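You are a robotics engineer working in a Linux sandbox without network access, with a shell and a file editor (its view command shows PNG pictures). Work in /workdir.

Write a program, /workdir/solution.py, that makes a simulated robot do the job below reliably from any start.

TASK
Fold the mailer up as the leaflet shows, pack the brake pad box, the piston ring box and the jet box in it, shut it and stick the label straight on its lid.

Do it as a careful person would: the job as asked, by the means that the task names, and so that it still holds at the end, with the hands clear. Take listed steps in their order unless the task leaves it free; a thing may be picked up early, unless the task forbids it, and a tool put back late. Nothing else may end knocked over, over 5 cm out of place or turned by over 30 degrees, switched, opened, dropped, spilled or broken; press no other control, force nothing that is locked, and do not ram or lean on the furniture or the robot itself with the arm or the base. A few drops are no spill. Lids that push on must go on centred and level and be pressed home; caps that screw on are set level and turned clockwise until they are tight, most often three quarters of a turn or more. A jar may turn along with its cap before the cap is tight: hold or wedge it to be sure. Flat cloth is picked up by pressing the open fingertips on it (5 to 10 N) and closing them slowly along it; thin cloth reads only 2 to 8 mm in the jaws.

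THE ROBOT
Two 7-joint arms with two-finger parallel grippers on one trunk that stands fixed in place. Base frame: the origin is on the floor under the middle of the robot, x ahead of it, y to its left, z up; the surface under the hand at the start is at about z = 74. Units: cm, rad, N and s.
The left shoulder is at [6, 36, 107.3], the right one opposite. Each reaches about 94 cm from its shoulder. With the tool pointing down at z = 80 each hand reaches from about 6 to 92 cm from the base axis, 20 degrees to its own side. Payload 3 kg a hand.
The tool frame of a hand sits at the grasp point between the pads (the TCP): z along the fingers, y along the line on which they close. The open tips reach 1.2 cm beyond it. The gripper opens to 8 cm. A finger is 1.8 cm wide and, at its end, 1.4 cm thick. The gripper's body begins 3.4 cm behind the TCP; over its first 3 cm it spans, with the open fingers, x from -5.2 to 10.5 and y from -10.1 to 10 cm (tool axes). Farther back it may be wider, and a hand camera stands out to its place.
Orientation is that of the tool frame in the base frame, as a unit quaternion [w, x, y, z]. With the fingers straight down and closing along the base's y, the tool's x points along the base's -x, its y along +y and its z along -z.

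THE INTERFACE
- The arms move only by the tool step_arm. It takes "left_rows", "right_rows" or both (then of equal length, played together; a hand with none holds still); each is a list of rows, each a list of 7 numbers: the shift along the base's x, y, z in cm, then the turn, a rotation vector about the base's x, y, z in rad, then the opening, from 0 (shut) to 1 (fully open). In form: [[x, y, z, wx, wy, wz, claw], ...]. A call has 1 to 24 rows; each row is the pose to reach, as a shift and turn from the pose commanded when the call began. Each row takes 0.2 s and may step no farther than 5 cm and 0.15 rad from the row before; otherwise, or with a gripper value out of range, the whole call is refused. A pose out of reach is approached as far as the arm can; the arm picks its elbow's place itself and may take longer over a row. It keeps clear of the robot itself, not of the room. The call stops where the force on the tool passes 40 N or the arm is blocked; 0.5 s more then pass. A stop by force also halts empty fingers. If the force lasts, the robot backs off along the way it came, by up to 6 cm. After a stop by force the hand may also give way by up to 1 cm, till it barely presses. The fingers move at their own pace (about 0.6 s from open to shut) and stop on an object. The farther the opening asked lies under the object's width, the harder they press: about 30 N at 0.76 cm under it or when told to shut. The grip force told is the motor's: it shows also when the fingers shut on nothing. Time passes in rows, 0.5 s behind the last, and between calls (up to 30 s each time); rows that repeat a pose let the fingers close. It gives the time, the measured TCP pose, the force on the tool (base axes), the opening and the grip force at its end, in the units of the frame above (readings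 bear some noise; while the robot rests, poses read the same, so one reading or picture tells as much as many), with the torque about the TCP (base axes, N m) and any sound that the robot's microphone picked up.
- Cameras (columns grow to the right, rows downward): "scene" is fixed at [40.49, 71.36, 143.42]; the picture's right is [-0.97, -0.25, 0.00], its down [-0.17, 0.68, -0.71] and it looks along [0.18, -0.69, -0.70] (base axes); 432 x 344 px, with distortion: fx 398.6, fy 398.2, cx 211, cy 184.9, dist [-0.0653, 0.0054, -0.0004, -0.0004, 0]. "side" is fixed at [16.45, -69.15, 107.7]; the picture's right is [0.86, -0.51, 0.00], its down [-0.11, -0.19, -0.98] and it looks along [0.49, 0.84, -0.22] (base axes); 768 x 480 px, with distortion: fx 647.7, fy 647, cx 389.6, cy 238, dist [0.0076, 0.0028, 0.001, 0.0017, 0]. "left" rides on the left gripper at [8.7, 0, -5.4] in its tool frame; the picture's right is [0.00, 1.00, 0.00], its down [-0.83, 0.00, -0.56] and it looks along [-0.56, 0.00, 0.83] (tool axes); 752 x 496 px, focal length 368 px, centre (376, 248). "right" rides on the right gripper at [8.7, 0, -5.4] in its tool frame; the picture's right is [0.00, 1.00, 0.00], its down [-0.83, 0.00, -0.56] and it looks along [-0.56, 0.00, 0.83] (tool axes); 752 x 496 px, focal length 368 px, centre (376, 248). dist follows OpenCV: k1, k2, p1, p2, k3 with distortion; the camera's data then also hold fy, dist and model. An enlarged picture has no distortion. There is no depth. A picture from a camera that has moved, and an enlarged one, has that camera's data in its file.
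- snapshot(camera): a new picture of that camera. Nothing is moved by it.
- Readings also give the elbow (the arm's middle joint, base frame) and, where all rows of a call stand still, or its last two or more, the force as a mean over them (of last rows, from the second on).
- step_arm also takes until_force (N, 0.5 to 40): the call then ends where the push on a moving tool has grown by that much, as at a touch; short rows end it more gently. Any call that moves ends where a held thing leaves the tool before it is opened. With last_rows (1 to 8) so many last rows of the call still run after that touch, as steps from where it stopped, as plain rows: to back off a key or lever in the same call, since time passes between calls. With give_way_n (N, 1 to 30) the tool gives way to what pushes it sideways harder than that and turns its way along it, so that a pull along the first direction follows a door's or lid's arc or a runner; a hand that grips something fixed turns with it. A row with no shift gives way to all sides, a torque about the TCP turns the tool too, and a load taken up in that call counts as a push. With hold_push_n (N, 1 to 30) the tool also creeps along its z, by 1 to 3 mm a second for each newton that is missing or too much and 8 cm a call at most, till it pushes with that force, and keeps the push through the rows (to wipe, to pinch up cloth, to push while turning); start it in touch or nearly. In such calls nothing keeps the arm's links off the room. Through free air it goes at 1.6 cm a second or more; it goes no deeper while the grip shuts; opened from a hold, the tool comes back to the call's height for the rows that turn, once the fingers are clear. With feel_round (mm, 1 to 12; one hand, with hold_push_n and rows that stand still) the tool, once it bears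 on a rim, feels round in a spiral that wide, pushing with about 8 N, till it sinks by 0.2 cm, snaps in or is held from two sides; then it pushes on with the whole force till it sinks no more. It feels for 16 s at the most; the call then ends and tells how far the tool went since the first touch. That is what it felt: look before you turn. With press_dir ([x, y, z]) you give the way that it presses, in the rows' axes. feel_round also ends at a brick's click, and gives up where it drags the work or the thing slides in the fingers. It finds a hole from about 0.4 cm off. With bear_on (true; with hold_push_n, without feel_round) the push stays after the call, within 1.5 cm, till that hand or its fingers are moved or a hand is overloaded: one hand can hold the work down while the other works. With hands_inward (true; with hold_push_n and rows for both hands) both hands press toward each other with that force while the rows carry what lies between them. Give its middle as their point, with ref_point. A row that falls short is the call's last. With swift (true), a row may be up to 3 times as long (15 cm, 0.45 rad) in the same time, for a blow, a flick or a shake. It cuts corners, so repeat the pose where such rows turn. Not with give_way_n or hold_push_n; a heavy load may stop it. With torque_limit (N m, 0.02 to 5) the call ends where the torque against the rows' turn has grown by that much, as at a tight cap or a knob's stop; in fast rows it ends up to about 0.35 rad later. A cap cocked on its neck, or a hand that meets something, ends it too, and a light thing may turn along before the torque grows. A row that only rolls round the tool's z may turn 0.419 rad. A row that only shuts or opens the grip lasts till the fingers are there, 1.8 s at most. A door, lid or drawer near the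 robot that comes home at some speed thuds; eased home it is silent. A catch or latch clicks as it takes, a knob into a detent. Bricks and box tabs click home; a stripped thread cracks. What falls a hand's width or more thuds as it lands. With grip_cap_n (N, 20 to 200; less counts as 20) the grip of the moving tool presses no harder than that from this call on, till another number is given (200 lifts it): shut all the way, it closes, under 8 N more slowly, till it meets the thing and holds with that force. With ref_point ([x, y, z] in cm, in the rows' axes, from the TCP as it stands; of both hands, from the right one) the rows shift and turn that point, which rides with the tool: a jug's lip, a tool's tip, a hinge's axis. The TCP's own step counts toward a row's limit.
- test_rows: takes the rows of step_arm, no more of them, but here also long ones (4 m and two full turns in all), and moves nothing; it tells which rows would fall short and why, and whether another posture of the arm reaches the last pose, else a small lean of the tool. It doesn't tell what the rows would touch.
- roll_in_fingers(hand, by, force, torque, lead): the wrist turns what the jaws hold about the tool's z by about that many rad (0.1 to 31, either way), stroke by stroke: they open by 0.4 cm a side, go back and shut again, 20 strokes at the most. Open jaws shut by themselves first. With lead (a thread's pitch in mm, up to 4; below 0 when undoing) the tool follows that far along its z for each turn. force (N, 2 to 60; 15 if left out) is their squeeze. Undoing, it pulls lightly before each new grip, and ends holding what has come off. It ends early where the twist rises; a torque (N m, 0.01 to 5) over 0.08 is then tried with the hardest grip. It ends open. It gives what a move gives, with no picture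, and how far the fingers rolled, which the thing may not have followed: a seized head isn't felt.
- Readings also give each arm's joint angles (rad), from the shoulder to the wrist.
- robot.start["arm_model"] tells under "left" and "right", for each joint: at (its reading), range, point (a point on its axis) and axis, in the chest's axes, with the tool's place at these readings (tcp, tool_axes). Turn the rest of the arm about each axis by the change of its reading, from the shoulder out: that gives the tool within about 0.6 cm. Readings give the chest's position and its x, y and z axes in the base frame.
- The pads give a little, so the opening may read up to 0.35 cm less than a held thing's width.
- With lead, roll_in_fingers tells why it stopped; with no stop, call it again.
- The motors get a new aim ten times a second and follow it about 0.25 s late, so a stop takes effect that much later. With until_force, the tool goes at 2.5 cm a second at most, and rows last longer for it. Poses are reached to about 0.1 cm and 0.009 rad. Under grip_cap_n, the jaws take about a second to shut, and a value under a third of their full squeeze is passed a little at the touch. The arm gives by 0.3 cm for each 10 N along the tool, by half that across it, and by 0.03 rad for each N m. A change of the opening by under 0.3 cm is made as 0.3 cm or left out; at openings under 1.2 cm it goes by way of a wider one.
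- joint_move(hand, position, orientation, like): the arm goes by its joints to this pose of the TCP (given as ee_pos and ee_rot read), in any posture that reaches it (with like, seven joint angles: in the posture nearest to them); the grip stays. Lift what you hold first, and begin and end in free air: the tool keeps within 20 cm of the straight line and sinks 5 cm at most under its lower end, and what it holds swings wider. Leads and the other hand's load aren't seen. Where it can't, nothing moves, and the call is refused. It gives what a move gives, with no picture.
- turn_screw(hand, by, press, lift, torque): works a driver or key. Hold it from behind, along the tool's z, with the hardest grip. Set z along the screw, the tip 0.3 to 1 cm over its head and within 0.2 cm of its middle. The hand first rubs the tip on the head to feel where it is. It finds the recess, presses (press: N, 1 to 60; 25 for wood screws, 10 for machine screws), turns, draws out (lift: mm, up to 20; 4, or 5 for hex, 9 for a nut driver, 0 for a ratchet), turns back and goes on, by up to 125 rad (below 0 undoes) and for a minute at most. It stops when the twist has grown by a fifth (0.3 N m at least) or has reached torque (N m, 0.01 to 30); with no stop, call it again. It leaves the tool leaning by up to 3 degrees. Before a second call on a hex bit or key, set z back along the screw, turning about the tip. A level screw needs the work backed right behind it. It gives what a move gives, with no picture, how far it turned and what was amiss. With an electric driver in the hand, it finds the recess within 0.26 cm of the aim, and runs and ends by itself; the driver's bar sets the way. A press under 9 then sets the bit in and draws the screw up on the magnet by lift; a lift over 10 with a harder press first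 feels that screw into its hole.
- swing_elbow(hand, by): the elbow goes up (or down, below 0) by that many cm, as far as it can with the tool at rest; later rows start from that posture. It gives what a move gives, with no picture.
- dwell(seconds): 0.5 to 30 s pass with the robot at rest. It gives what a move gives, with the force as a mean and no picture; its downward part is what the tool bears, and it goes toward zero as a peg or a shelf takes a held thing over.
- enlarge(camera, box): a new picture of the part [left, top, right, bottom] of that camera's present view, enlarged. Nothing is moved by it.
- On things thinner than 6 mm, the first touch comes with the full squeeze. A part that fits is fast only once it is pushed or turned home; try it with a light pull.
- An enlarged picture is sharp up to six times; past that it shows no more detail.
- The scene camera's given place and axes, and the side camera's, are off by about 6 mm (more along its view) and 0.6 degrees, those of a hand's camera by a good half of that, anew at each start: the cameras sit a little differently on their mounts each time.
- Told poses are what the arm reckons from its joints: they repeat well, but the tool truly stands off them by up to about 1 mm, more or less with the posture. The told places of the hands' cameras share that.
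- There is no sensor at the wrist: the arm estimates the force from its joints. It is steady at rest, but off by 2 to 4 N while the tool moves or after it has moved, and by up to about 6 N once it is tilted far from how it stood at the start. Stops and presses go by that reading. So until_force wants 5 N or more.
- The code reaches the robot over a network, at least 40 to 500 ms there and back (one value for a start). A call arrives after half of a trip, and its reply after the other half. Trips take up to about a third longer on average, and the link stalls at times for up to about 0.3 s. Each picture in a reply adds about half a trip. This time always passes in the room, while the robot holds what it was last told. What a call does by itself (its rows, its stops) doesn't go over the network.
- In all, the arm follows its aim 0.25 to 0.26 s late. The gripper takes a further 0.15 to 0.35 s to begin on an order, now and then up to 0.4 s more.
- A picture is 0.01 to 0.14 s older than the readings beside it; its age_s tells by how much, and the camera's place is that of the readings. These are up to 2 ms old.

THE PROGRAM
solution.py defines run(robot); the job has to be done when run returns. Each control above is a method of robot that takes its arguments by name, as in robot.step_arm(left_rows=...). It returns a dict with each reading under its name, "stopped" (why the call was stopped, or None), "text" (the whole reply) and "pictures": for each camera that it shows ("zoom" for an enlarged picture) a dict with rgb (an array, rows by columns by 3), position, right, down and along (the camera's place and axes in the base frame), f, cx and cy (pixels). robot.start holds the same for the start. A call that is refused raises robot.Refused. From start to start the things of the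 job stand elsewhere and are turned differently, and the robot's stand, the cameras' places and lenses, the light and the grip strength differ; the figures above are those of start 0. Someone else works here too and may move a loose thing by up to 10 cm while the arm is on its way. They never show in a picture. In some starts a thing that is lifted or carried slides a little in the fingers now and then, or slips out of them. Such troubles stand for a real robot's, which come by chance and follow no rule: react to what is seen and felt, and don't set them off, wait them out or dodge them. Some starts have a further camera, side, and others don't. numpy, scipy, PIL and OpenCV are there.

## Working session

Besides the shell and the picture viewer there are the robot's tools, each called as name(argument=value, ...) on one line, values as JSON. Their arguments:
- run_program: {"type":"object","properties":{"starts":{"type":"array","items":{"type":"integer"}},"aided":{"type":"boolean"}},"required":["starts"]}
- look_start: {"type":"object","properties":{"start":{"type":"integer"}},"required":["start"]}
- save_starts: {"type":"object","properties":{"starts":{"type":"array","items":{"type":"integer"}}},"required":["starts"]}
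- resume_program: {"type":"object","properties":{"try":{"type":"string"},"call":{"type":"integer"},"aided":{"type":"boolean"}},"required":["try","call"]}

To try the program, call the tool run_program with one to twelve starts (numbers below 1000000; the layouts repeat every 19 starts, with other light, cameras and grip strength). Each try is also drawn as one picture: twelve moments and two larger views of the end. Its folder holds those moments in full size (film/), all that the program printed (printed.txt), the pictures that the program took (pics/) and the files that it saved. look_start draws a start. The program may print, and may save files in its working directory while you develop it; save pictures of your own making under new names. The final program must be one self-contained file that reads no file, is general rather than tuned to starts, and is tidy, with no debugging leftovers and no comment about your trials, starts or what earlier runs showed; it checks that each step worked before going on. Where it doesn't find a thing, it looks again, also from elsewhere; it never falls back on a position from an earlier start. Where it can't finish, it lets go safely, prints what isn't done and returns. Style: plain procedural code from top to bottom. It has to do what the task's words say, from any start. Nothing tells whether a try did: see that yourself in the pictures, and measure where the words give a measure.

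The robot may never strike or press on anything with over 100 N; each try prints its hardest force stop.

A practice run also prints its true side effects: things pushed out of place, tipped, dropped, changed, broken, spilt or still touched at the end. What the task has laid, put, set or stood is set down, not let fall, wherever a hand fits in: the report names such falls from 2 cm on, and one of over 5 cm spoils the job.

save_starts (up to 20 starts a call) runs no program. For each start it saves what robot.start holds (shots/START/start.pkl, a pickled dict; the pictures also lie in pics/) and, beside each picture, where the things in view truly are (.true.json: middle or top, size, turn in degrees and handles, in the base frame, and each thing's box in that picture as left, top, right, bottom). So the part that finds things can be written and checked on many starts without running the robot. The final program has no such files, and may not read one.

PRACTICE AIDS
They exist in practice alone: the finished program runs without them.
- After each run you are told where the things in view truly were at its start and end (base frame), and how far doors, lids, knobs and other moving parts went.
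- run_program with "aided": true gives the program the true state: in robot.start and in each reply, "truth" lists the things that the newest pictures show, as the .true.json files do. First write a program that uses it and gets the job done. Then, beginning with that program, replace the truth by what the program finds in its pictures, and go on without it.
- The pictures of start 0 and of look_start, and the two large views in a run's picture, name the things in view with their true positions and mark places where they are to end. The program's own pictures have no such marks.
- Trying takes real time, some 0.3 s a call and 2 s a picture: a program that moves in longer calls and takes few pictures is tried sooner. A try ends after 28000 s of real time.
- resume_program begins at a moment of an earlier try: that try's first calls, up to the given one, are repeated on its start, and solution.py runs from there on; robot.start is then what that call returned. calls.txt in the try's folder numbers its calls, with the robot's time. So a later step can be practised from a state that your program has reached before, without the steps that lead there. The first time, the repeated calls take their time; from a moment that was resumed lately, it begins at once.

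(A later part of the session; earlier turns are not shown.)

```bash
cd /workdir && cat lg.sh && grep -n "" runs/080_start26/log.txt | tail -60 | cut -c1-260; cat src/e_pack.py
```

```text
#!/bin/bash
# lg.sh RUN [n] : last lines of each start's log
for d in runs/$1_start*; do echo "== $d"; grep -v "blank:\|survey\|\] label:\|hover\|chosen\|opened\|\] fit\|pressed:" $d/log.txt | cut -c1-${3:-170} | tail -${2:-5}; done
5:[30] blank:  M=[ 0.   0.   0.2 -0.6  0. ] | L[-2  2  2] 7.99 R[ 1 -2 -1] 7.99 share=1.0
6:[35] blank:  M=[ 0.   0.   0.1 -0.6  0. ] | L[-4  4 14] 7.99 R[ 3 -3 -2] 7.99 share=1.0
7:[44] pinch the front wall: F=67 M=[0.4 0.  0.1 0.4 0. ] | L[1 0 9] 7.97 R[2 0 1] 0.31
8:[55] flipped: B=133 F=-35 M=[ 10.9  -0.3   4.6  -0.6 134. ] | L[-1  2 12] 0.00 R[ 4 -4  7] 0.29
9:[71] side: B=63 F=50 M=[-0.1  0.1  0.2  0.2  0. ] | L[-6  1 24] 7.08 R[ 2 -1 -1] 7.99 share=1.0
10:[81] side: B=63 F=50 M=[-0.1 -0.1  0.2  0.1  0. ] | L[ 0  1 -2] 7.99 R[-2 -6 21] 7.06 share=1.0
11:[89] set: F=91 Lfe=-24 Rfe=-24 M=[ 0.4 -0.1  0.2 -0.9  0. ] | L[ 1  1 -3] 0.00 R[ 1 -4 21] 7.03
12:before l j[-0.04, -0.44, 0.17, 2.49, 0.08, 1.09, -1.49] e[  0  34 139] f[-1  0 -2] r j[0.05, 0.5, 0.28, 2.42, -0.51, 0.27, -0.76] e[ 28 -33 131] f[ 0 -4 22]
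13:by joints l j[0.16, -0.43, -0.01, 2.49, -0.0, 1.08, -1.42] e[  0  37 140] f[0 2 0] r j[0.05, 0.5, 0.28, 2.42, -0.51, 0.27, -0.76] e[ 28 -33 131] f[ 1 -3 21]
14:[105] pinch a front ear: Lfe=172 Rfe=-24 M=[-0.1  0.1  0.2  0.1  0. ] | L[ 1 -1  0] 0.77 R[-3 -1 22] 6.98
15:[110] ear set: F=86 Lfe=100 Rfe=-24 M=[-0.1  0.1  0.2  0.1  0. ] | L[ 1 -1  0] 4.85 R[-3 -1 23] 6.98
16:before l j[-0.62, -0.57, 0.7, 2.47, 0.39, 1.15, -1.75] e[  0  25 137] f[ 0 -1  0] r j[0.05, 0.5, 0.28, 2.42, -0.52, 0.27, -0.77] e[ 28 -33 131] f[-2 -1 22]
17:by joints l j[0.15, -0.43, -0.01, 2.49, -0.0, 1.08, -1.43] e[  0  37 139] f[-1  1 -1] r j[0.05, 0.5, 0.28, 2.42, -0.52, 0.27, -0.77] e[ 28 -33 131] f[-2  0 22]
18:[122] side: B=63 F=86 Lfe=100 M=[-0.1  0.   0.2 -0.1  0. ] | L[-8  4 23] 7.01 R[ 3 -1  0] 7.99 share=1.0
19:[136] pinch a front ear: F=89 Lfe=100 Rfe=172 M=[ 0.1  0.   0.2 -0.1  0. ] | L[-6  4 23] 7.01 R[4 1 0] 0.77
20:[141] ear set: F=86 Lfe=100 Rfe=103 M=[ 0.1  0.   0.2 -0.1  0. ] | L[-5  4 22] 7.01 R[ 3 -1 -1] 4.85
21:before l j[0.24, 0.44, 0.04, 2.5, -0.1, 0.2, -1.2] e[ 26  31 132] f[-6  4 23] r j[-0.49, -0.52, 0.7, 2.44, 0.36, 1.14, -1.58] e[  0 -27 138] f[ 2 -1 -2]
22:by joints l j[0.24, 0.44, 0.04, 2.5, -0.1, 0.2, -1.2] e[ 26  31 132] f[-5  3 22] r j[0.29, -0.39, -0.0, 2.46, 0.0, 1.07, -1.29] e[  2 -37 140] f[1 0 2]
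23:[146] side: B=63 F=86 Lfe=100 M=[ 0.   0.   0.2 -0.3  0. ] | L[-6  3 24] 7.01 R[1 0 0] 7.99 share=1.0
24:[157] pinch a back ear: B=88 Rbe=172 Rfe=103 Rw=-5 M=[-0.1  0.   0.2 -0.3  0. ] | L[-5  4 23] 7.01 R[4 0 2] 0.55
25:[160] released: Lfe=100 Rbe=94 M=[-0.1  0.   0.2 -0.3  0. ] | L[-4  3 22] 7.01 R[1 1 0] 5.50
26:[172] side: B=69 F=86 Rbe=94 Rfe=102 M=[-0.1 -0.1  0.2 -0.2  0. ] | L[ 0 -1  0] 7.99 R[-2 -4 21] 6.96 share=1.0
27:[183] pinch a back ear: B=88 Lbe=172 Lfe=100 Lw=-5 Rbe=94 M=[-0.1  0.   0.2 -0.2  0. ] | L[1 4 0] 0.53 R[-2 -3 22] 6.96
28:[187] side: B=88 F=86 Lbe=172 Lfe=100 Lw=-6 lid=-7 M=[0.  0.1 0.2 0.  0. ] | L[0 4 0] 0.50 R[ 0 -1 -1] 7.99 share=1.0
29:[202] opened: B=88 Lbe=172 Lfe=100 Rbe=94 Rfe=102 Ri=10 Rt=24 M=[0.1 0.1 0.1 0.  0. ] | L[-1  3  1] 0.50 R[3 1 5] 4.49
30:[204] 140: B=88 Lbe=172 Lfe=100 Lw=-7 Rbe=91 Ri=39 Ro=89 Rt=98 M=[0.1 0.1 0.1 0.  0. ] | L[-2  3  2] 0.50 R[3 1 3] 3.17
31:[208] closed o90.0 t70.6 i109.5 | F[ 1 -1  2] w0.94 z3.43 clicks 0
32:  #209  heard: click, click
33:[210] inward o90.3 t80.1 i100.2 | F[1 2 6] w1.30 z3.35 clicks 2
34:[213] pressed 2.83 o90.3 t89.2 i90.9 | F[-3 -1 17] w1.78 z2.82 clicks 2
35:[217] off: B=89 Lbe=172 Lfe=100 Lw=-7 Ri=90 Rt=89 M=[ 0.2 -0.   0.2  1.   0. ] | L[-3  2  1] 0.48 R[ 2 -1 -2] 3.48 clicks=2
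36:[223] pinch the front wall: B=89 F=89 Lbe=172 Lfe=100 Lw=-7 Ri=91 Rt=89 M=[-0.  -0.   0.2  0.   0. ] | L[-4  1  3] 0.48 R[6 3 1] 0.29
37:[226] released: B=88 Lfe=100 Ri=91 Rt=89 M=[-0.1 -0.   0.2  0.   0. ] | L[-1  2 -4] 5.47 R[2 1 1] 0.29
38:[231] side: B=88 Lfe=100 Ri=91 Rt=89 M=[-0.1  0.   0.2  0.1  0. ] | L[ 1  1 -1] 7.97 R[2 1 2] 0.29 share=1.0
39:[246] opened: Lbe=103 Lfe=100 Li=10 Lo=91 Lt=25 Ri=91 Rt=89 M=[-0.1 -0.1  0.2  0.1  0. ] | L[-2  2  0] 4.51 R[ 3 -3  0] 0.29
40:[248] 140: Lbe=95 Lfe=96 Li=35 Lt=99 Ri=91 Rt=89 M=[ 0.  -0.1  0.2  0.1  0. ] | L[-1  1  3] 3.14 R[ 3 -4  1] 0.29
41:[252] closed o90.0 t70.8 i109.3 | F[ 1  0 -1] w0.94 z3.41 clicks 0
42:  #253  heard: click, click
43:[254] inward o90.3 t80.3 i100.0 | F[0 2 8] w1.30 z3.29 clicks 2
44:[257] pressed 2.81 o89.6 t89.6 i89.8 | F[0 1 1] w1.78 z2.80 clicks 2
45:[261] off: Li=90 Lt=90 Ri=91 Rt=89 M=[0.  0.  0.2 0.1 0. ] | L[ 1  0 -2] 3.48 R[ 2  1 -1] 0.29 clicks=2
46:before l j[0.5, -0.38, -0.14, 2.44, -0.07, 1.08, -1.13] e[  3  39 140] f[ 1 -1  0] r j[0.66, -0.46, -0.52, 2.46, -0.26, 1.11, -1.3] e[  2 -44 139] f[3 1 1]
47:by joints l j[0.5, -0.38, -0.14, 2.44, -0.07, 1.08, -1.13] e[  3  39 140] f[ 0 -1 -2] r j[0.1, -0.4, -0.02, 2.46, -0.01, 1.08, -1.51] e[  1 -37 140] f[ 3 -1  0]
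48:[273] chosen: Lt=90 Ri=91 Rt=89 M=[ 0.  -0.1  0.1  0.2  0. ] | L[ 0 -1  0] 7.99 R[2 0 1] 7.97 room=0.54 leaf=5220
49:[279] hover: Li=90 Lt=90 Rt=89 M=[ 0.  -0.1  0.1  0.2  0. ] | L[1 0 0] 7.99 R[ 2  0 -1] 7.97 xy=[71.4 26.3] yaw=-6.91 misfit=0.03
50:[289] lowered: B=89 Li=90 Lt=90 Ri=91 M=[ 0.  -0.1  0.1  0.2  0. ] | L[ 2  1 -2] 4.90 R[ 2 -2 -1] 7.97
51:[297] chosen: Lt=90 Ri=91 Rt=89 M=[ 0.  -0.1  0.1  0.3  0. ] | L[ 0  1 -1] 7.99 R[0 2 0] 7.97 room=1.15 leaf=5220
52:[303] drawn: Ri=91 Rt=89 M=[ 0.  -0.1  0.1  0.3  0. ] | L[2 0 7] 0.00 R[2 0 1] 7.97 way=[-6.  0.] room=0.8
53:[311] chosen: Lt=90 Ri=91 Rt=89 M=[ 0.  -0.1  0.1  0.2  0. ] | L[-1  0  0] 7.99 R[2 1 0] 7.97 room=1.15 leaf=5220
54:[317] hover: Ri=91 Rt=89 M=[ 0.  -0.1  0.1  0.2  0. ] | L[-1  1  0] 7.99 R[ 4 -1  0] 7.97 xy=[77.4 27.8] yaw=86.61 misfit=0.03
55:  #322 stopped in row 10 (left hand): the held thing left the tool; the comma 
56:[334] chosen: Lt=90 Ri=91 Rt=89 M=[ 0.  -0.1  0.1  0.2  0. ] | L[-1  1  0] 7.99 R[ 1 -1  2] 7.97 room=0.55 leaf=15720
57:[341] hover: B=89 Li=90 Lt=90 Rt=89 M=[ 0.  -0.1  0.1  0.2  0. ] | L[ 1  0 -1] 7.99 R[2 0 0] 7.97 xy=[73.3 19.5] yaw=45.8 misfit=0.1
58:[350] chosen: Lt=90 Ri=91 Rt=89 M=[ 0.  -0.1  0.1  0.3  0. ] | L[0 1 1] 7.99 R[2 0 2] 7.97 room=0.55 leaf=5220
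59:[357] hover: B=89 Li=90 Lt=90 M=[ 0.  -0.1  0.1  0.3  0. ] | L[-1  2  2] 7.99 R[ 2 -1  0] 7.97 xy=[73.3 19.6] yaw=-40.68 misfit=0.38
60:[372] chosen: Ri=91 Rt=89 M=[ 0.  -0.1  0.1  0.2  0. ] | L[ 0  0 -1] 7.97 R[ 1 -1  1] 7.97 room=1.14 leaf=20460
61:[378] hover: B=89 Li=90 Lt=90 M=[ 0.  -0.1  0.1  0.2  0. ] | L[-2  1 -2] 7.97 R[ 4 -1  0] 7.97 xy=[71.6 17.5] yaw=78.55 misfit=0.41
62:[388] lowered: B=89 Li=90 Ri=91 Rt=89 M=[ 0.  -0.1  0.1  0.2  0. ] | L[0 3 2] 6.43 R[ 2  0 -1] 7.97
63:FAILED in pack not packed: the piston ring box [1421]
64:[402] failed: Ri=91 Rt=89 M=[ 0.  -0.1  0.1  0.2  0. ] | L[ 0 -1 -1] 7.99 R[ 0 -2  1] 7.97


# ---------------------------------------------------------------- packing

# Where each box goes on the mailer's floor, and how far in front of its middle it is gripped.
SLOTS = {"brake pad box": (0.3, 3.4, 0.0), "jet box": (-2.75, -2.75, -0.2), "piston ring box": (2.4, -3.1, 1.9)}


def hand_blocks(width):
    """The hand as blocks in its own frame, each as lows and highs."""
    half = width / 2
    blocks = [((-2.1, -10.1, -5), (2.1, 10.1, -3.4)), ((-3.2, -10.1, -10), (3.2, 10.1, -5)), ((3, -2.2, -9.5), (10.5, 2.2, -3.5)),
              ((-5.2, -1.7, -8.5), (0, 1.7, -4.5)), ((-5, -5, -28), (5, 5, -10))]
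    for side in (1, -1):
        blocks += [((-0.9, side * half, -1.2), (0.9, side * (half + FINGER), TIP)),
                   ((-1, side * half, -3.4), (1, side * (half + 2.4), -1.2))]
    return np.sort(np.array(blocks, float), 1)


def clearance(frame, width, points):
    blocks = hand_blocks(width)
    outside = np.abs(apply(inverse(frame), points)[:, None] - blocks.mean(1)) - (blocks[:, 1] - blocks[:, 0]) / 2
    return float((np.linalg.norm(outside.clip(0), axis=2) + outside.max(2).clip(None, 0)).min())


def filled(frame, low, high, spacing=0.7):
    axes = [np.linspace(a, b, int((b - a) / spacing) + 2) for a, b in zip(low, high)]
    return apply(frame, np.stack(np.meshgrid(*axes), -1).reshape(-1, 3))


def leaflet_points(view):
    """Points in the leaflet, which shows as a large pale patch at the back and leans away from its foot."""
    level, cell = job["box"][2, 3], 0.5
    xs, ys = job["edge"][0, 3] + np.arange(30, 62, cell), np.arange(-20, 60, cell)
    redder, greener, brighter = colours(view, wood_colour(view))
    pale, seen = plan_view({**view, "pale": np.float32((redder + greener < -0.2) & (brighter > 0.6))}, "pale", shift(0, 0, level), xs, ys)
    count, parts, sizes, _ = cv2.connectedComponentsWithStats(np.uint8(seen & (pale > 0.5)))
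    wide = [k for k in range(1, count) if sizes[k, cv2.CC_STAT_WIDTH] * cell > 14]
    rows, columns = np.nonzero(np.isin(parts, wide))
    feet = [(xs[rows[columns == column].min()], ys[column]) for column in np.unique(columns)]
    points = [(x + 0.25 * height + back, y + askew * height, level + height)
              for x, y in feet for height in range(1, 30, 2) for back, askew in ((0, 0), (2, 0.1), (2, -0.1), (4, 0))]
    return np.array(points).reshape(-1, 3)


def obstacles(name, boxes, leaflet):
    """Points in the leaflet, in the mailer's body, wings and flap, and in the other boxes."""
    mailer = (((-6.3, -10, 0), (6.3, 10, RIM)), ((5.5, -14.9, 7), (7.5, 14.9, 19)), ((5.5, -8.3, 19), (7.5, 8.3, 26)))
    others = [filled(frame, *corners(CARTONS[other])[[0, 6]]) for other, frame in boxes.items() if other != name]
    return np.vstack([leaflet] + [filled(job["box"], *part, 1.2) for part in mailer] + others)


def room_for(frame, width, points):
    """How far the left hand, on its way down to a pose, and its wrist and forearm stay from these points."""
    back = unit(SHOULDER - frame[:2, 3])
    arm = [apply(frame, (0, 0, -21)) + vec(*(way * back), 0.2 * (way - 9)) for way in (9, 17, 25, 33)]
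    hand = [clearance(shift(0, 0, up) @ frame, width, points) for up in (0, 4, 8)]
    return min(np.linalg.norm(points[:, None] - arm, axis=2).min() - 8, *hand)


def carton_grip(name, frame):
    """The hand on a box, so high that the box hangs well below the fingertips."""
    return frame @ tool((-SLOTS[name][2], 0, CARTONS[name][2] - 0.85 + TIP), -Z, -X)


def open_for(name):
    return CARTONS[name][1] + 1.2


def best_grip(name, boxes, leaflet):
    """Of the ways round in which a box fits its slot, the one that leaves the hand most room; and that room."""
    points, choices = obstacles(name, boxes, leaflet), []
    for angle in range(0, 360, 90 if CARTONS[name][0] == CARTONS[name][1] else 180):
        grip = carton_grip(name, boxes[name] @ turn(Z, angle))
        roll = np.degrees(attitude(grip)[2])
        if -100 < roll < 160:
            choices.append((min(room_for(grip, open_for(name), points), 1.2) - abs(roll - 45) / 900, grip))
    return max(choices, key=lambda choice: choice[0])


def stretch(frame):
    return np.linalg.norm(frame[:2, 3] - SHOULDER)


def high_above(frame):
    """A pose high enough to clear the lid, over this one or as near to that as the arm reaches."""
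    share = max(0, 1 - 68 / stretch(frame))
    return shift(*(share * (SHOULDER - frame[:2, 3])), 28) @ frame


def draw_carton(name, boxes, leaflet):
    """Press on a box that is out of reach or hemmed in, and slide it to where it can be gripped."""
    points, top = obstacles(name, boxes, leaflet), apply(boxes[name], (0, 0, CARTONS[name][2] + 0.3))
    slants = [20, 0] if stretch(boxes[name]) < 72 else [20] if stretch(boxes[name]) < 83 else [28]
    top[:2] += np.clip(stretch(boxes[name]) - 86, 0, 1.6) * unit(SHOULDER - top[:2])
    spots = [tool(top, vec(*(sin(slant) * unit(top[:2] - SHOULDER)), -cos(slant)), camera) @ shift(0, 0, -TIP)
             for slant in slants for camera in (-X, Y)]
    spot = max(spots, key=lambda spot: min(2, room_for(spot, 0, points)))

    def room(way):
        moved = shift(*way) @ boxes[name]
        gap = min(np.linalg.norm(points - top - share * way, axis=1).min() for share in (0.5, 1)) - 4
        grip = best_grip(name, {**boxes, name: moved}, leaflet)[0]
        return min(0.8, 76 - stretch(moved), gap, grip, room_for(shift(*way) @ spot, 0, points)) - abs(way[1]) / 100

    ways = [length * vec(cos(angle), sin(angle), 0) for length in (6, 9) for angle in range(0, 360, 30)]
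    outermost = max(top[1], job["box"][1, 3] + 28)
    way = max((way for way in ways if top[1] + way[1] < outermost + 0.1 and top[0] + way[0] > job["edge"][0, 3] + 6), key=room)
    if move({LEFT: [(high_above(spot), 0), spot @ shift(0, 0, -6)]}) and touch_down(LEFT, spot, 7):
        move({LEFT: shift(*way) @ aim[LEFT]}, step=0.6, **pushing(LEFT))
    note("drawn", at=apply(inverse(job["box"]), top), r=20, way=way[:2], room=room(way))
    leave(LEFT, 5 * Z - 2 * aim[LEFT][:3, 2])


def look_into_mailer(hand):
    """Look at the folded mailer from above, take up its true place and give the picture."""
    for reach, aside, height in ((3, 2, 30), (11, 2, 30), (11, 5, 33), (11, -1, 32)):
        go({hand: in_box(tool((-4, aside * hand, height), (-sin(10), 0, -cos(10)), -X))})
        view = look(hand)
        frame, share = find_mailer(view, job["box"], reach)
        if share > 0.6:
            moved = np.linalg.norm(frame[:3, 3] - job["box"][:3, 3])
            job["box"] = frame
            if moved < 2.5:
                return view
    raise Failed("the folded mailer was not found")


def in_mailer(place):
    return bool(np.all(np.abs(apply(inverse(job["box"]), place)[:2]) < (HALF_DEPTH, HALF_WIDTH)))


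def find_cartons(names):
    """Look over the table beside the mailer, from several places if need be, for the boxes and the leaflet."""
    level, found, leaflet = job["box"][2, 3], {}, []

    def wanted(place):
        return not in_mailer(place) and 0 < place[0] - job["edge"][0, 3] < 64 and place[1] > job["box"][1, 3] - 15

    for x, y in ((11, 27), (2, 22), (18, 10), (18, 38)):
        go({LEFT: (in_box(tool((x, y, 40), -Z, -X)), 8)})
        view = look(LEFT)
        leaflet.append(leaflet_points(view))
        for name in names:
            fit = None if name in found else find_block(view, name, CARTONS[name], level, wanted)
            if fit and fit[1] < 0.35:
                found[name] = fit[0]
        if len(found) == len(names):
            break
    return found, np.vstack(leaflet)


def pick_carton(name, boxes, leaflet):
    """Look at a box from close by and take it; whether the hand holds it."""
    def near(place):
        return np.linalg.norm(place - boxes[name][:3, 3]) < 4

    grip = best_grip(name, boxes, leaflet)[1]
    go({LEFT: [(high_above(grip), 8), shift(0, 0, 12) @ grip]})
    for _ in range(2):
        fit = find_block(look(LEFT), name, CARTONS[name], job["box"][2, 3], near)
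        if not fit:
            return False
        if fit[1] < 0.25:
            boxes[name] = fit[0]
        room, grip = best_grip(name, boxes, leaflet)
        if room < 0:
            return False
        go({LEFT: shift(0, 0, 5) @ grip})
    note("hover", pic=False, xy=fit[0][:2, 3], yaw=yaw_of(fit[0]), misfit=fit[1])
    go({LEFT: (shift(0, 0, 1.6) @ grip, open_for(name))})
    if move({LEFT: grip}, step=0.4, until_force=8):
        set_jaws(LEFT, 0, grip_cap_n=20)
    move({LEFT: shift(0, 0, 3) @ grip}, step=1.0, carrying=True)
    return holds(name)


def holds(name):
    return abs(opening(LEFT) - CARTONS[name][1]) < 0.6


def carry_carton(name):
    """Carry the held box low over the table, round the lid's wing to the mailer's side; whether it is still held."""
    height = aim[LEFT][2, 3] - job["box"][2, 3]
    behind, beside = (in_box(tool((x, 23, height), -Z, Y)) for x in (19, -1))
    away = shift(*(0.3 * difference(aim[LEFT], behind)[0])) @ aim[LEFT]
    return move({LEFT: [away, behind, beside]}, step=3, carrying=True) and holds(name)


def place_carton(name, push):
    """Lower the held box into its slot, leaning so that the hand's body dips between the walls, and push it back."""
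    x, y, _ = SLOTS[name]
    frame = shift(x, y, CARD + 1.15) @ turn(X, 9 * np.sign(y))
    grip = in_box(carton_grip(name, frame))
    over = shift(*(8 * Z - 1.5 * job["box"][:3, 0])) @ grip
    outside = pose(apply(job["box"], (-1, 17, 0)) + (over[2, 3] - job["box"][2, 3]) * Z, over[:3, :3])
    if not move({LEFT: [shift(0, 0, 3) @ aim[LEFT], outside]}, step=3, carrying=True) or not holds(name):
        return
    if move({LEFT: [over, shift(0, 0, 6.5) @ grip]}, step=3, carrying=True) and holds(name):
        move({LEFT: grip}, step=0.5, until_force=8)
        go({LEFT: shift(*(push * job["box"][:3, 0])) @ aim[LEFT]}, step=0.2)
        note("lowered")
        set_jaws(LEFT, CARTONS[name][1] + 0.6)
        go({LEFT: [shift(0, 0, 7) @ aim[LEFT], over]}, step=1.5)


def set_down():
    """Lower a box that the left hand still holds till it stands, and let go of it."""
    if opening(LEFT) > 3:
        move({LEFT: shift(0, 0, job["box"][2, 3] + 1.9 - aim[LEFT][2, 3]) @ aim[LEFT]}, step=0.5, until_force=8)
    set_jaws(LEFT, 8)


def make_room():
    """Slide the folded mailer to the right, so that its lid stands clear of the left arm's way to the boxes."""
    go_park(LEFT)
    place = job["box"] @ shift(0, -max(8, job["box"][1, 3] + 2), 0)
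    while not within_reach(RIGHT, apply(place, (-9, -10.5, 0))):
        place = place @ shift(0, 0.5, 0)
    slide_mailer(RIGHT, place)


def pack():
    """Put the boxes in one by one, in their order where there is room to grip them, until all are seen inside."""
    for _ in range(14):
        unwind(LEFT, 0.6)
        view = look_into_mailer(LEFT)
        missing = [name for name in CARTONS if not find_block(view, name, CARTONS[name], job["box"][2, 3] + CARD, in_mailer)]
        if not missing:
            go_park(LEFT)
            return
        boxes, leaflet = find_cartons(missing)
        if not boxes:
            break
        rooms = {name: min(0.2, best_grip(name, boxes, leaflet)[0]) for name in CARTONS if name in boxes}
        name = max(rooms, key=rooms.get)
        note("chosen", pic=False, room=best_grip(name, boxes, leaflet)[0], leaf=len(leaflet))
        if rooms[name] < 0.2 or stretch(boxes[name]) > 77.5:
            draw_carton(name, boxes, leaflet)
        elif pick_carton(name, boxes, leaflet) and carry_carton(name):
            place_carton(name, 0.6 if missing == ["jet box"] else 0)
        if jaws[LEFT] == 0:
            set_down()
        go({LEFT: high_above(aim[LEFT])})
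    raise Failed("not packed: the " + " and the ".join(missing))
```

View /workdir/runs/080_start26/film.png

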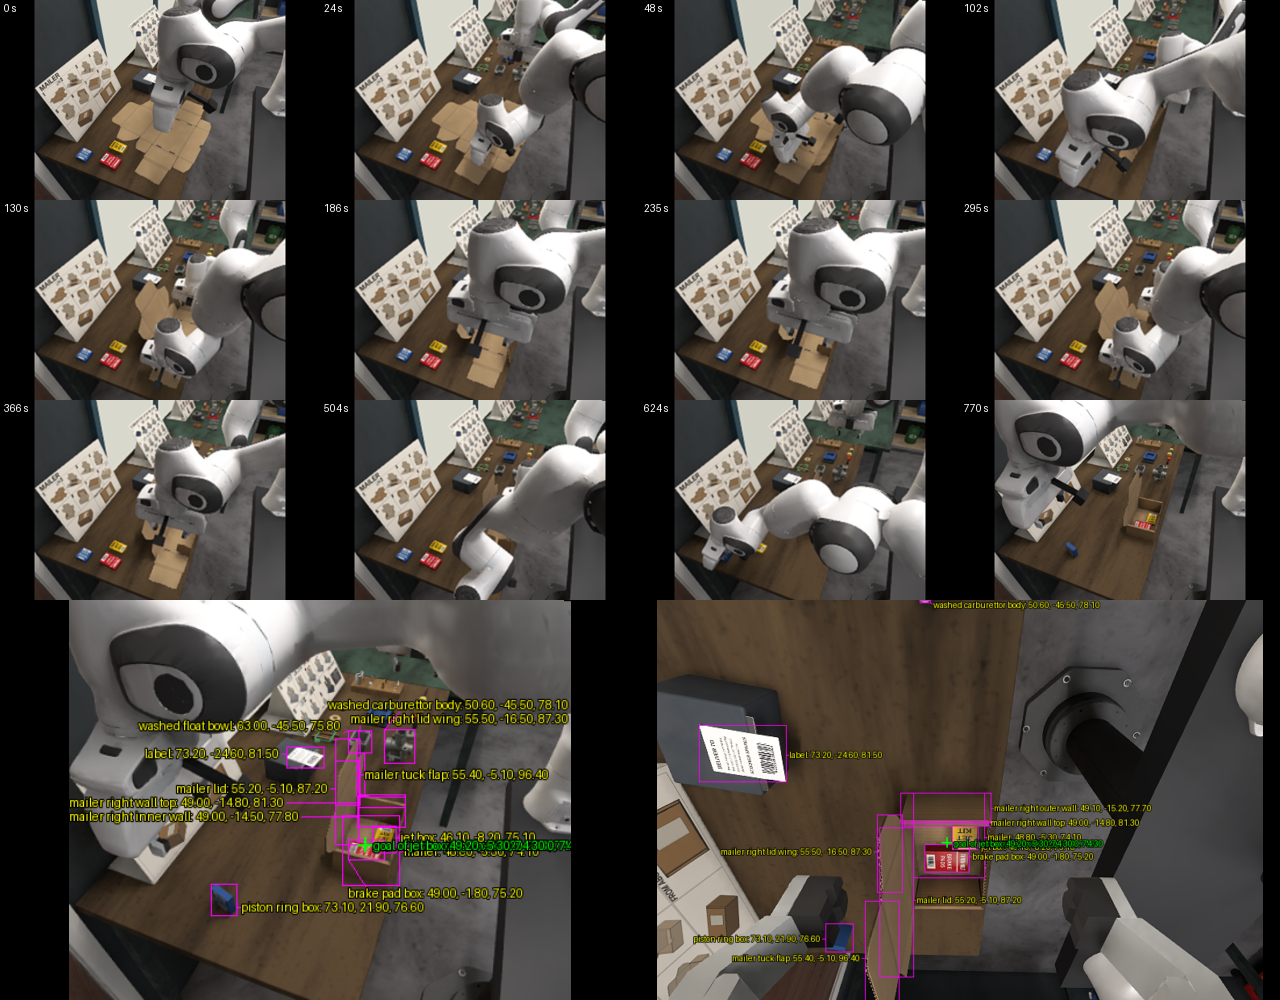

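```bash
cd /workdir && cat src/a_geom.py | sed -n 1,168p; cat src/b_vision2.py
```

```text
"""Fold a mailer from its flat blank, pack three boxes, shut it and label it."""
import re

import cv2
import numpy as np
from scipy.optimize import least_squares
from scipy.signal import fftconvolve
from scipy.spatial.transform import Rotation

LEFT, RIGHT = 1, -1
NAME = {LEFT: "left", RIGHT: "right"}
X, Y, Z = np.eye(3)
CARD = 0.3
TIP = 1.2
FINGER = 1.4
SHOULDER = np.array((6.0, 36.0))


# ---------------------------------------------------------------- geometry

def vec(*values):
    return np.array(values, float)


def unit(v):
    return np.asarray(v, float) / np.linalg.norm(v)


def sin(degrees):
    return np.sin(np.radians(degrees))


def cos(degrees):
    return np.cos(np.radians(degrees))


def wrap(degrees, period=360):
    return (degrees + period / 2) % period - period / 2


def pose(place=(0, 0, 0), rotation=np.eye(3)):
    frame = np.eye(4)
    frame[:3, :3], frame[:3, 3] = rotation, place
    return frame


def shift(x, y, z):
    return pose((x, y, z))


def turn(axis, degrees, point=(0, 0, 0)):
    """A turn about the axis through a point."""
    rotation = cv2.Rodrigues(unit(axis) * np.radians(degrees))[0]
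    return pose(point - rotation @ point, rotation)


def upright(x, y, z, yaw):
    return shift(x, y, z) @ turn(Z, yaw)


def yaw_of(frame):
    return np.degrees(np.arctan2(frame[1, 0], frame[0, 0]))


def inverse(frame):
    return pose(-frame[:3, :3].T @ frame[:3, 3], frame[:3, :3].T)


def apply(frame, points):
    return np.asarray(points, float) @ frame[:3, :3].T + frame[:3, 3]


def tool(place, fingers, camera):
    """A hand pose from the way its fingers point and the side its camera is on."""
    z = unit(fingers)
    x = unit(camera - z * (z @ camera))
    return pose(place, np.stack([x, np.cross(z, x), z], 1))


def difference(a, b):
    """The shift and the rotation vector that lead from pose a to pose b."""
    return b[:3, 3] - a[:3, 3], Rotation.from_matrix(b[:3, :3] @ a[:3, :3].T).as_rotvec()


def attitude(frame):
    """A hand's swing from straight down and its roll from having the camera toward the robot."""
    axis = np.cross(-Z, frame[:3, 2])
    swing = axis / (np.linalg.norm(axis) + 1e-9) * np.arccos(np.clip(-frame[2, 2], -1, 1))
    camera = cv2.Rodrigues(swing)[0].T @ frame[:3, 0]
    return vec(*swing[:2], np.arctan2(camera[1], -camera[0]))


def between(a, b, share):
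    """A pose on the way from one hand pose to another; the wrist never rolls through its dead zone."""
    x, y, roll = attitude(a) + share * (attitude(b) - attitude(a))
    rotation = cv2.Rodrigues(vec(x, y, 0))[0] @ tool(Z, -Z, vec(-np.cos(roll), np.sin(roll), 0))[:3, :3]
    return pose(a[:3, 3] + share * (b[:3, 3] - a[:3, 3]), rotation)


# ---------------------------------------------------------------- the mailer
# Its frame lies on the table under the middle of the base: x runs toward the
# lid, y to the left. Each panel has a parent, a point on its crease, the way it
# leads off from that crease, and its cut edges on the flat blank.

HALF_DEPTH, HALF_WIDTH = 6.13, 9.85
WALL, WALL_TOP, INNER_WALL = 7.07, 0.69, 6.84
EAR_Y, WING_Y = 9.5, 8.67
LID_X, FLAP_X = 13.24, 25.23


def make_panels():
    panels = {"base": (None, None, None, [])}

    def add(name, parent, crease, way, *edges):
        panels[name] = (parent, vec(*crease, CARD / 2), vec(*way, 0), [np.array(e, float) for e in edges])

    add("front", "base", (-HALF_DEPTH, 0), (-1, 0), [(-13.2, 9.5), (-13.2, 1.1)], [(-13.2, -1.1), (-13.2, -9.5)])
    add("back", "base", (HALF_DEPTH, 0), (1, 0))
    add("lid", "back", (LID_X, 0), (1, 0))
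    corner = [(FLAP_X, 8.2), (29.7, 8.2), (30.7, 7.93), (31.43, 7.2), (31.7, 6.2)]
    add("flap", "lid", (FLAP_X, 0), (1, 0), [(x, -y) for x, y in corner] + corner[::-1])
    ear = [(13.05, 9.5), (12.87, 12.6), (11.5, 15.2), (6.8, 15.2)]
    wing = [(24.6, WING_Y), (22.42, 14.83), (18.5, 14.83), (16.4, 13.3), (14.8, 11.8), (13.98, 10.5), (13.58, 9.2)]
    for side in (LEFT, RIGHT):
        def line(points, end=1):
            return [(end * x, side * y) for x, y in points][::side * end]

        add(("front ear", side), "front", (0, side * EAR_Y), (0, side), line(ear, -1))
        add(("back ear", side), "back", (0, side * EAR_Y), (0, side), line(ear))
        add(("wing", side), "lid", (0, side * WING_Y), (0, side), line(wing))
        outer = [(6.28, 15.2), (6.28, 16.92)]
        add(("outer", side), "base", (0, side * HALF_WIDTH), (0, side), line(outer), line(outer, -1))
        add(("top", side), ("outer", side), (0, side * 16.92), (0, side))
        add(("inner", side), ("top", side), (0, side * 17.61), (0, side),
            line([(5.9, 17.61), (5.6, 24.45), (4.6, 24.45)]), line([(1.9, 24.45), (-1.9, 24.45)]),
            line([(5.9, 17.61), (5.6, 24.45), (4.6, 24.45)], -1))
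    return panels


PANELS = make_panels()


def panel_pose(name, folds):
    """Where a panel lies when the creases stand at the given angles."""
    parent, crease, way, _ = PANELS[name]
    if parent is None:
        return np.eye(4)
    above = panel_pose(parent, folds)
    return above @ turn(np.cross(way, Z), folds[name], crease) if folds.get(name) else above


def edge_points(lines, height, spacing=0.5):
    """Points along lines that run anticlockwise round a shape, and their directions."""
    points, ways = [], []
    for line in lines:
        for a, b in zip(line[:-1], line[1:]):
            length = np.linalg.norm(b - a)
            count = max(1, int(length / spacing))
            points += [(*(a + (b - a) * (i + 0.5) / count), height) for i in range(count)]
            ways += [(*((b - a) / length), 0)] * count
    return np.array(points), np.array(ways)


BLANK_OUTLINE = edge_points([line for panel in PANELS.values() for line in panel[3]], CARD)


def side_outline(*sides):
    return edge_points([line for part in ("outer", "inner") for side in sides for line in PANELS[part, side][3]], CARD)


CARTONS = {"brake pad box": (7.8, 5.0, 1.8), "piston ring box": (5.2, 5.2, 1.6), "jet box": (4.2, 6.6, 1.7)}
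LABEL = (8.5, 6.0, 0.0)
FEEDER_TOP = 7.5


def corners(size):
    return np.array([(x * size[0] / 2, y * size[1] / 2, z * size[2])
                     for z in (0, 1) for x, y in ((-1, -1), (1, -1), (1, 1), (-1, 1))])


def on_level(view, pixels, height):
    """The points at this height that these pixels show."""
    camera = camera_pose(view)
    pixels = np.asarray(pixels, float)
    rays = np.concatenate([(pixels - view["centre"]) / view["f"], np.ones_like(pixels[..., :1])], -1) @ camera[:3, :3].T
    return camera[:3, 3] + rays * (height - camera[2, 3]) / np.minimum(rays[..., 2:], -1e-3)


def colours(view, wood):
    """How much redder than green, greener than blue and brighter than the table's wood each pixel is."""
    red, green, blue = np.moveaxis(np.log((cv2.GaussianBlur(view["rgb"], (0, 0), 0.9) + 4) / (wood + 4)), -1, 0)
    return red - green, green - blue, green


def wood_colour(view):
    red, green, blue = np.moveaxis(cv2.GaussianBlur(view["rgb"], (0, 0), 2) + 1, -1, 0)
    brown = (red > 1.05 * green) & (red < 1.6 * green) & (green > 1.25 * blue)
    brown[int(FINGER_ROW * len(brown)):] = False
    if brown.sum() < 500:
        return np.median(view["rgb"], (0, 1))
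    darker = brown & (green < 1.35 * np.percentile(green[brown], 15))
    return np.median(view["rgb"][darker], 0)


def disc(pixels):
    return cv2.getStructuringElement(cv2.MORPH_ELLIPSE, (2 * int(pixels / 2) + 1,) * 2)


def colour_mask(view, name, scale):
    redder, greener, brighter = colours(view, wood_colour(view))
    if name == "brake pad box":
        return (redder > 0.32) & (greener < -0.1)
    if name == "jet box":
        deep = cv2.medianBlur(np.uint8((greener > 0.4) & (brighter > 0) & (redder < 0.2)), 3)
        return (deep > 0) | (greener > 0.17) & (brighter > 0.8) & (redder < 0.1) & (cv2.dilate(deep, disc(3 * scale)) > 0)
    deep = cv2.morphologyEx(np.uint8(redder + greener < -1.15), cv2.MORPH_OPEN, disc(3))
    return (redder + greener < -0.8) & (cv2.dilate(deep, disc(5 * scale)) > 0)


def fit_block(view, blob, size, level):
    """Fit a block that stands at this level to the outline of a blob; its frame and the misfit in cm."""
    ways = np.array([(cos(a), sin(a)) for a in range(0, 360, 10)])
    reach = (blob @ ways.T).max(0)
    middle = on_level(view, (blob.max(0) + blob.min(0)) / 2, level + size[2] / 2)
    scale = view["f"] / np.linalg.norm(middle - view["told"][:3, 3])

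    def misses(n):
        pixels = project(view, apply(upright(n[0], n[1], level, n[2]), corners(size)))
        return np.append((pixels @ ways.T).max(0) + n[3] - reach, n[3])

    best = min((least_squares(misses, (*middle[:2], yaw, 0), loss="soft_l1", x_scale=(1, 1, 10, 1), max_nfev=25)
                for yaw in (-60, 0, 60)), key=lambda fit: fit.cost)
    return upright(*best.x[:2], level, wrap(best.x[2], 180)), np.sqrt(np.mean(best.fun ** 2)) / scale


def find_block(view, name, size, level, wanted=lambda place: True):
    """The frame of the box of this name in a picture and its misfit, or None; glare may have bleached a part of it."""
    scale = view["f"] / (view["told"][2, 3] - level)
    coloured = cv2.medianBlur(np.uint8(colour_mask(view, name, scale)), 3)
    _, greener, brighter = colours(view, wood_colour(view))
    near = cv2.distanceTransform(1 - coloured, cv2.DIST_L2, 3) < 4 * scale
    bleached = near & (brighter > np.where(greener < -0.15, 0.4, 1.0))
    found = []
    for mask in (coloured, coloured | bleached):
        mask = cv2.morphologyEx(mask, cv2.MORPH_CLOSE, disc(0.7 * scale))
        for line in cv2.findContours(mask, cv2.RETR_EXTERNAL, cv2.CHAIN_APPROX_NONE)[0]:
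            blob = cv2.convexHull(line)[:, 0].astype(float)
            flat = on_level(view, blob, level + size[2])
            share = cv2.contourArea(np.float32(flat[:, :2])) / (size[0] * size[1])
            tinted = coloured[cv2.fillConvexPoly(np.zeros_like(mask), np.int32(blob), 1) > 0].mean()
            if len(blob) > 3 and 0.6 < share < 2.5 and tinted > 0.2 and wanted(flat.mean(0)):
                found.append(fit_block(view, blob, size, level))
    return min(found, key=lambda fit: fit[1], default=None)


LABEL_OUTLINE = edge_points([corners(LABEL)[[0, 1, 2, 3, 0], :2]], 0.0, 0.25)


def find_label(view, level, window, yaws=range(-60, 61, 4)):
    """The frame of the label at this level, x along it, and the share of its outline that was found."""
    frame, _ = search_outline([view], LABEL_OUTLINE, level, window, 0.2, yaws)
    frame, share = fit_flat([view], frame, LABEL_OUTLINE, (4, 3, 2), 0.02)
    return frame, share * in_sight(view, project(view, apply(frame, LABEL_OUTLINE[0]))).mean()


RIM = 7.45
RIM_OUTLINE = edge_points([corners((12.1, 0.9, 0))[[0, 1, 2, 3, 0], :2] + (0, 9.53 * side) for side in (LEFT, RIGHT)], RIM, 0.4)
FOOT_OUTLINE = edge_points([np.array([(-HALF_DEPTH - 0.15, 9.5), (-HALF_DEPTH - 0.15, -9.5)])], 0.1)


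def fit_mailer(view, frame):
    """Fit the folded mailer to the tops of its side walls and the foot of its front wall."""
    points, ways = (np.vstack(parts) for parts in zip(RIM_OUTLINE, FOOT_OUTLINE))

    def model(n, view):
        place = frame @ upright(n[0], n[1], 0, n[2])
        return project(view, apply(place, points)), project(view, apply(place, points + 0.1 * ways)), points[:, 2] < 1

    n, share = fit_edges([view], model, (0, 0, 0), (1, 1, 4), (7, 5, 3, 2))
    return frame @ upright(n[0], n[1], 0, n[2]), share


def find_mailer(view, frame, reach):
    """Search for the folded mailer within this reach of where it was."""
    window = [(middle - reach - 14, middle + reach + 14) for middle in frame[:2, 3]]
    found, _ = search_outline([view], RIM_OUTLINE, frame[2, 3], window, 0.15, yaw_of(frame) + np.arange(-8, 9, 2) * reach / 3)
    return fit_mailer(view, found)
```

```bash
cd /workdir && cat src/c_motion.py; ls runs/080_start26/pics | tail -30; sed -n 315,335p runs/080_start26/calls.txt | cut -c1-200; cat load.py
```

```text
# ---------------------------------------------------------------- moving

class Failed(Exception):
    """A step could not be finished."""


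state = {}
aim, jaws, pins = {}, {}, {}


def measured(hand):
    w, x, y, z = state["reply"][NAME[hand] + "_ee_rot"]
    return pose(state["reply"][NAME[hand] + "_ee_pos"], Rotation.from_quat([x, y, z, w]).as_matrix())


def opening(hand):
    return state["reply"][NAME[hand] + "_opening"]


def force(hand):
    return np.array(state["reply"][NAME[hand] + "_contact_force"], float)


def begin(robot):
    state.update(robot=robot, reply=robot.dwell(seconds=0.5), sounds="")
    for hand in (LEFT, RIGHT):
        aim[hand], jaws[hand] = measured(hand), min(8.0, opening(hand))


def wait(seconds):
    state["reply"] = state["robot"].dwell(seconds=seconds)
    state["sounds"] += state["reply"]["text"]


def plan_rows(ways, step, spin):
    """Cut the hands' ways, lists of poses or of (pose, jaw width), into equally many short rows."""
    stops = {}
    for hand, way in ways.items():
        stops[hand] = [(aim[hand], jaws[hand])]
        for stop in way if isinstance(way, list) else [way]:
            target, width = stop if isinstance(stop, tuple) else (stop, stops[hand][-1][1])
            stops[hand].append((stops[hand][-1][0] if target is None else target, width))
    longest = max(map(len, stops.values()))
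    rows = {hand: [] for hand in ways}
    for i in range(1, longest):
        legs = {hand: (way[min(i, len(way)) - 1], way[min(i, len(way) - 1)]) for hand, way in stops.items()}
        sizes = [4 * np.linalg.norm(difference(between(a[0], b[0], k / 4), between(a[0], b[0], (k + 1) / 4)), axis=1)
                 / (step, spin) for a, b in legs.values() for k in range(4)]
        count = max(1, int(np.ceil(np.max(sizes) - 1e-6)))
        for hand, (a, b) in legs.items():
            rows[hand] += [(between(a[0], b[0], (k + 1) / count), b[1]) for k in range(count)]
    return rows


def relative_rows(hand, rows):
    return [[*map(float, np.concatenate(difference(aim[hand], target))), float(np.clip(width / 8, 0, 1))]
            for target, width in rows]


def send(rows, **options):
    state["reply"] = state["robot"].step_arm(
        **{NAME[hand] + "_rows": relative_rows(hand, rows[hand]) for hand in rows}, **options)
    state["sounds"] += state["reply"]["text"]
    return state["reply"]["stopped"] or ""


def pushing(hand):
    """The options of a move in which a hand keeps pushing down, and goes on with that afterwards."""
    return {"hold_push_n": pins[hand], "press_dir": [0, 0, -1], "bear_on": True}


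def bear_down(hand):
    send({hand: [(aim[hand], jaws[hand])] * 6}, **pushing(hand))


def move(ways, step=4.0, spin=0.13, slack=1.2, carrying=False, **options):
    """Move one hand or both along their ways. False where something stopped them or they fell short."""
    rows = plan_rows(ways, step, spin)
    done, jolts = 0, 0
    while done < len(next(iter(rows.values()))):
        part = {hand: rows[hand][done:done + min(24, int(2.6 / spin))] for hand in rows}
        stopped = send(part, **options)
        row = re.search(r"row (\d+)", stopped)
        count = min(int(row.group(1)) if row else 24, len(next(iter(part.values()))))
        short = False
        for hand in part:
            aim[hand], jaws[hand] = part[hand][count - 1]
            off, askew = np.linalg.norm(difference(aim[hand], measured(hand)), axis=1)
            if stopped or off > slack or askew > slack / 10:
                aim[hand], short = measured(hand), True
        resting = [hand for hand in pins if stopped and hand not in part]
        for hand in resting:
            aim[hand] = measured(hand)
            bear_down(hand)
        jolts += any(NAME[hand] + " hand" in stopped for hand in resting)
        harmless = "held thing" in stopped and not carrying or any(NAME[hand] + " hand" in stopped for hand in resting)
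        if short and (not harmless or jolts > 2):
            return False
        done += count
        if short:
            bridges = plan_rows({hand: part[hand][count - 1] for hand in part}, step, spin)
            rows = {hand: rows[hand][:done] + bridges[hand] + rows[hand][done:] for hand in rows}
    return True


def go(ways, **options):
    if not move(ways, **options):
        raise Failed("a hand could not go its way")


def by_joints(hand, target):
    """Go to a pose in free air by the joints, in the arm's plainest posture with its elbow up."""
    x, y = target[:2, 3] - SHOULDER * (1, hand)
    heading = -hand * np.arctan2(y, x)
    turned = Rotation.from_matrix(target[:3, :3]).as_quat()
    arms("before")
    state["reply"] = state["robot"].joint_move(
        hand=NAME[hand], position=target[:3, 3].tolist(), orientation=np.roll(turned, 1).tolist(),
        like=[heading, -0.5, 0, 2.6, 0, 0.9, heading - hand * attitude(target)[2]])
    aim[hand] = measured(hand)
    arms("by joints")


def park(hand):
    return in_box(tool((-2, 27 * hand, 34), -Z, hand * Y)), 8


def unwind(hand, leeway=1.0):
    """Where an arm's elbow has swung far round on its way, take the free hand aside and bring the elbow back up."""
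    if not -1.1 < state["reply"][NAME[hand] + "_joint angles"][2] / leeway < 0.7:
        move({hand: park(hand)})
        by_joints(hand, park(hand)[0])


def go_park(*hands):
    move({hand: park(hand) for hand in hands})
    for hand in hands:
        unwind(hand, 0.4)


def travel(hand, target, width):
    """Bring a free hand to a pose in the air; where a joint runs into its end, go on by the joints."""
    unwind(hand)
    if move({hand: (target, width)}):
        return
    if state["reply"]["stopped"]:
        raise Failed("a hand met something on its way")
    by_joints(hand, target)
    go({hand: (target, width)})


def set_jaws(hand, width, **options):
    move({hand: [(None, width)] * 2}, **options)


def look(hand):
    return make_view(hand, state["robot"].snapshot(camera=NAME[hand])["pictures"][NAME[hand]])
411_left.json
411_left.png
413_left.json
413_left.png
415_left.json
415_left.png
417_left.json
417_left.png
418_zoom.json
418_zoom.png
421_left.json
421_left.png
423_left.json
423_left.png
425_zoom.json
425_zoom.png
435_zoom.json
435_zoom.png
440_left.json
440_left.png
442_left.json
442_left.png
444_left.json
444_left.png
446_left.json
446_left.png
448_left.json
448_left.png
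449_zoom.json
449_zoom.png
315 647.2 s snapshot
316 648.2 s step_arm
317 648.3 s enlarge
318 649.6 s step_arm
319 651.0 s step_arm
320 652.6 s step_arm
321 653.8 s step_arm
322 656.4 s step_arm
323 657.6 s step_arm
324 659.2 s step_arm
325 661.2 s step_arm
326 664.4 s step_arm
327 664.5 s snapshot
328 667.6 s step_arm
329 667.7 s snapshot
330 669.8 s step_arm
331 669.9 s snapshot
332 671.6 s step_arm
333 671.7 s snapshot
334 672.2 s enlarge
335 677.1 s step_arm
import pickle,json,glob,sys,time
exec(''.join(open('src/'+f).read() for f in ('a_geom.py','b_vision.py','b_vision2.py')))
np.set_printoptions(precision=2,suppress=True,linewidth=170)
def pic(run,name):
    p=json.load(open(f'runs/{run}/pics/{name}.json')); p['rgb']=cv2.imread(f'runs/{run}/pics/{name}.png')[:,:,::-1]
    return make_view(LEFT if 'left' in name else RIGHT,p)
def ck(run,name):
    c=pickle.load(open(f'runs/{run}/ck_{name}.pkl','rb')); mount.update(c['mount']); return c
```

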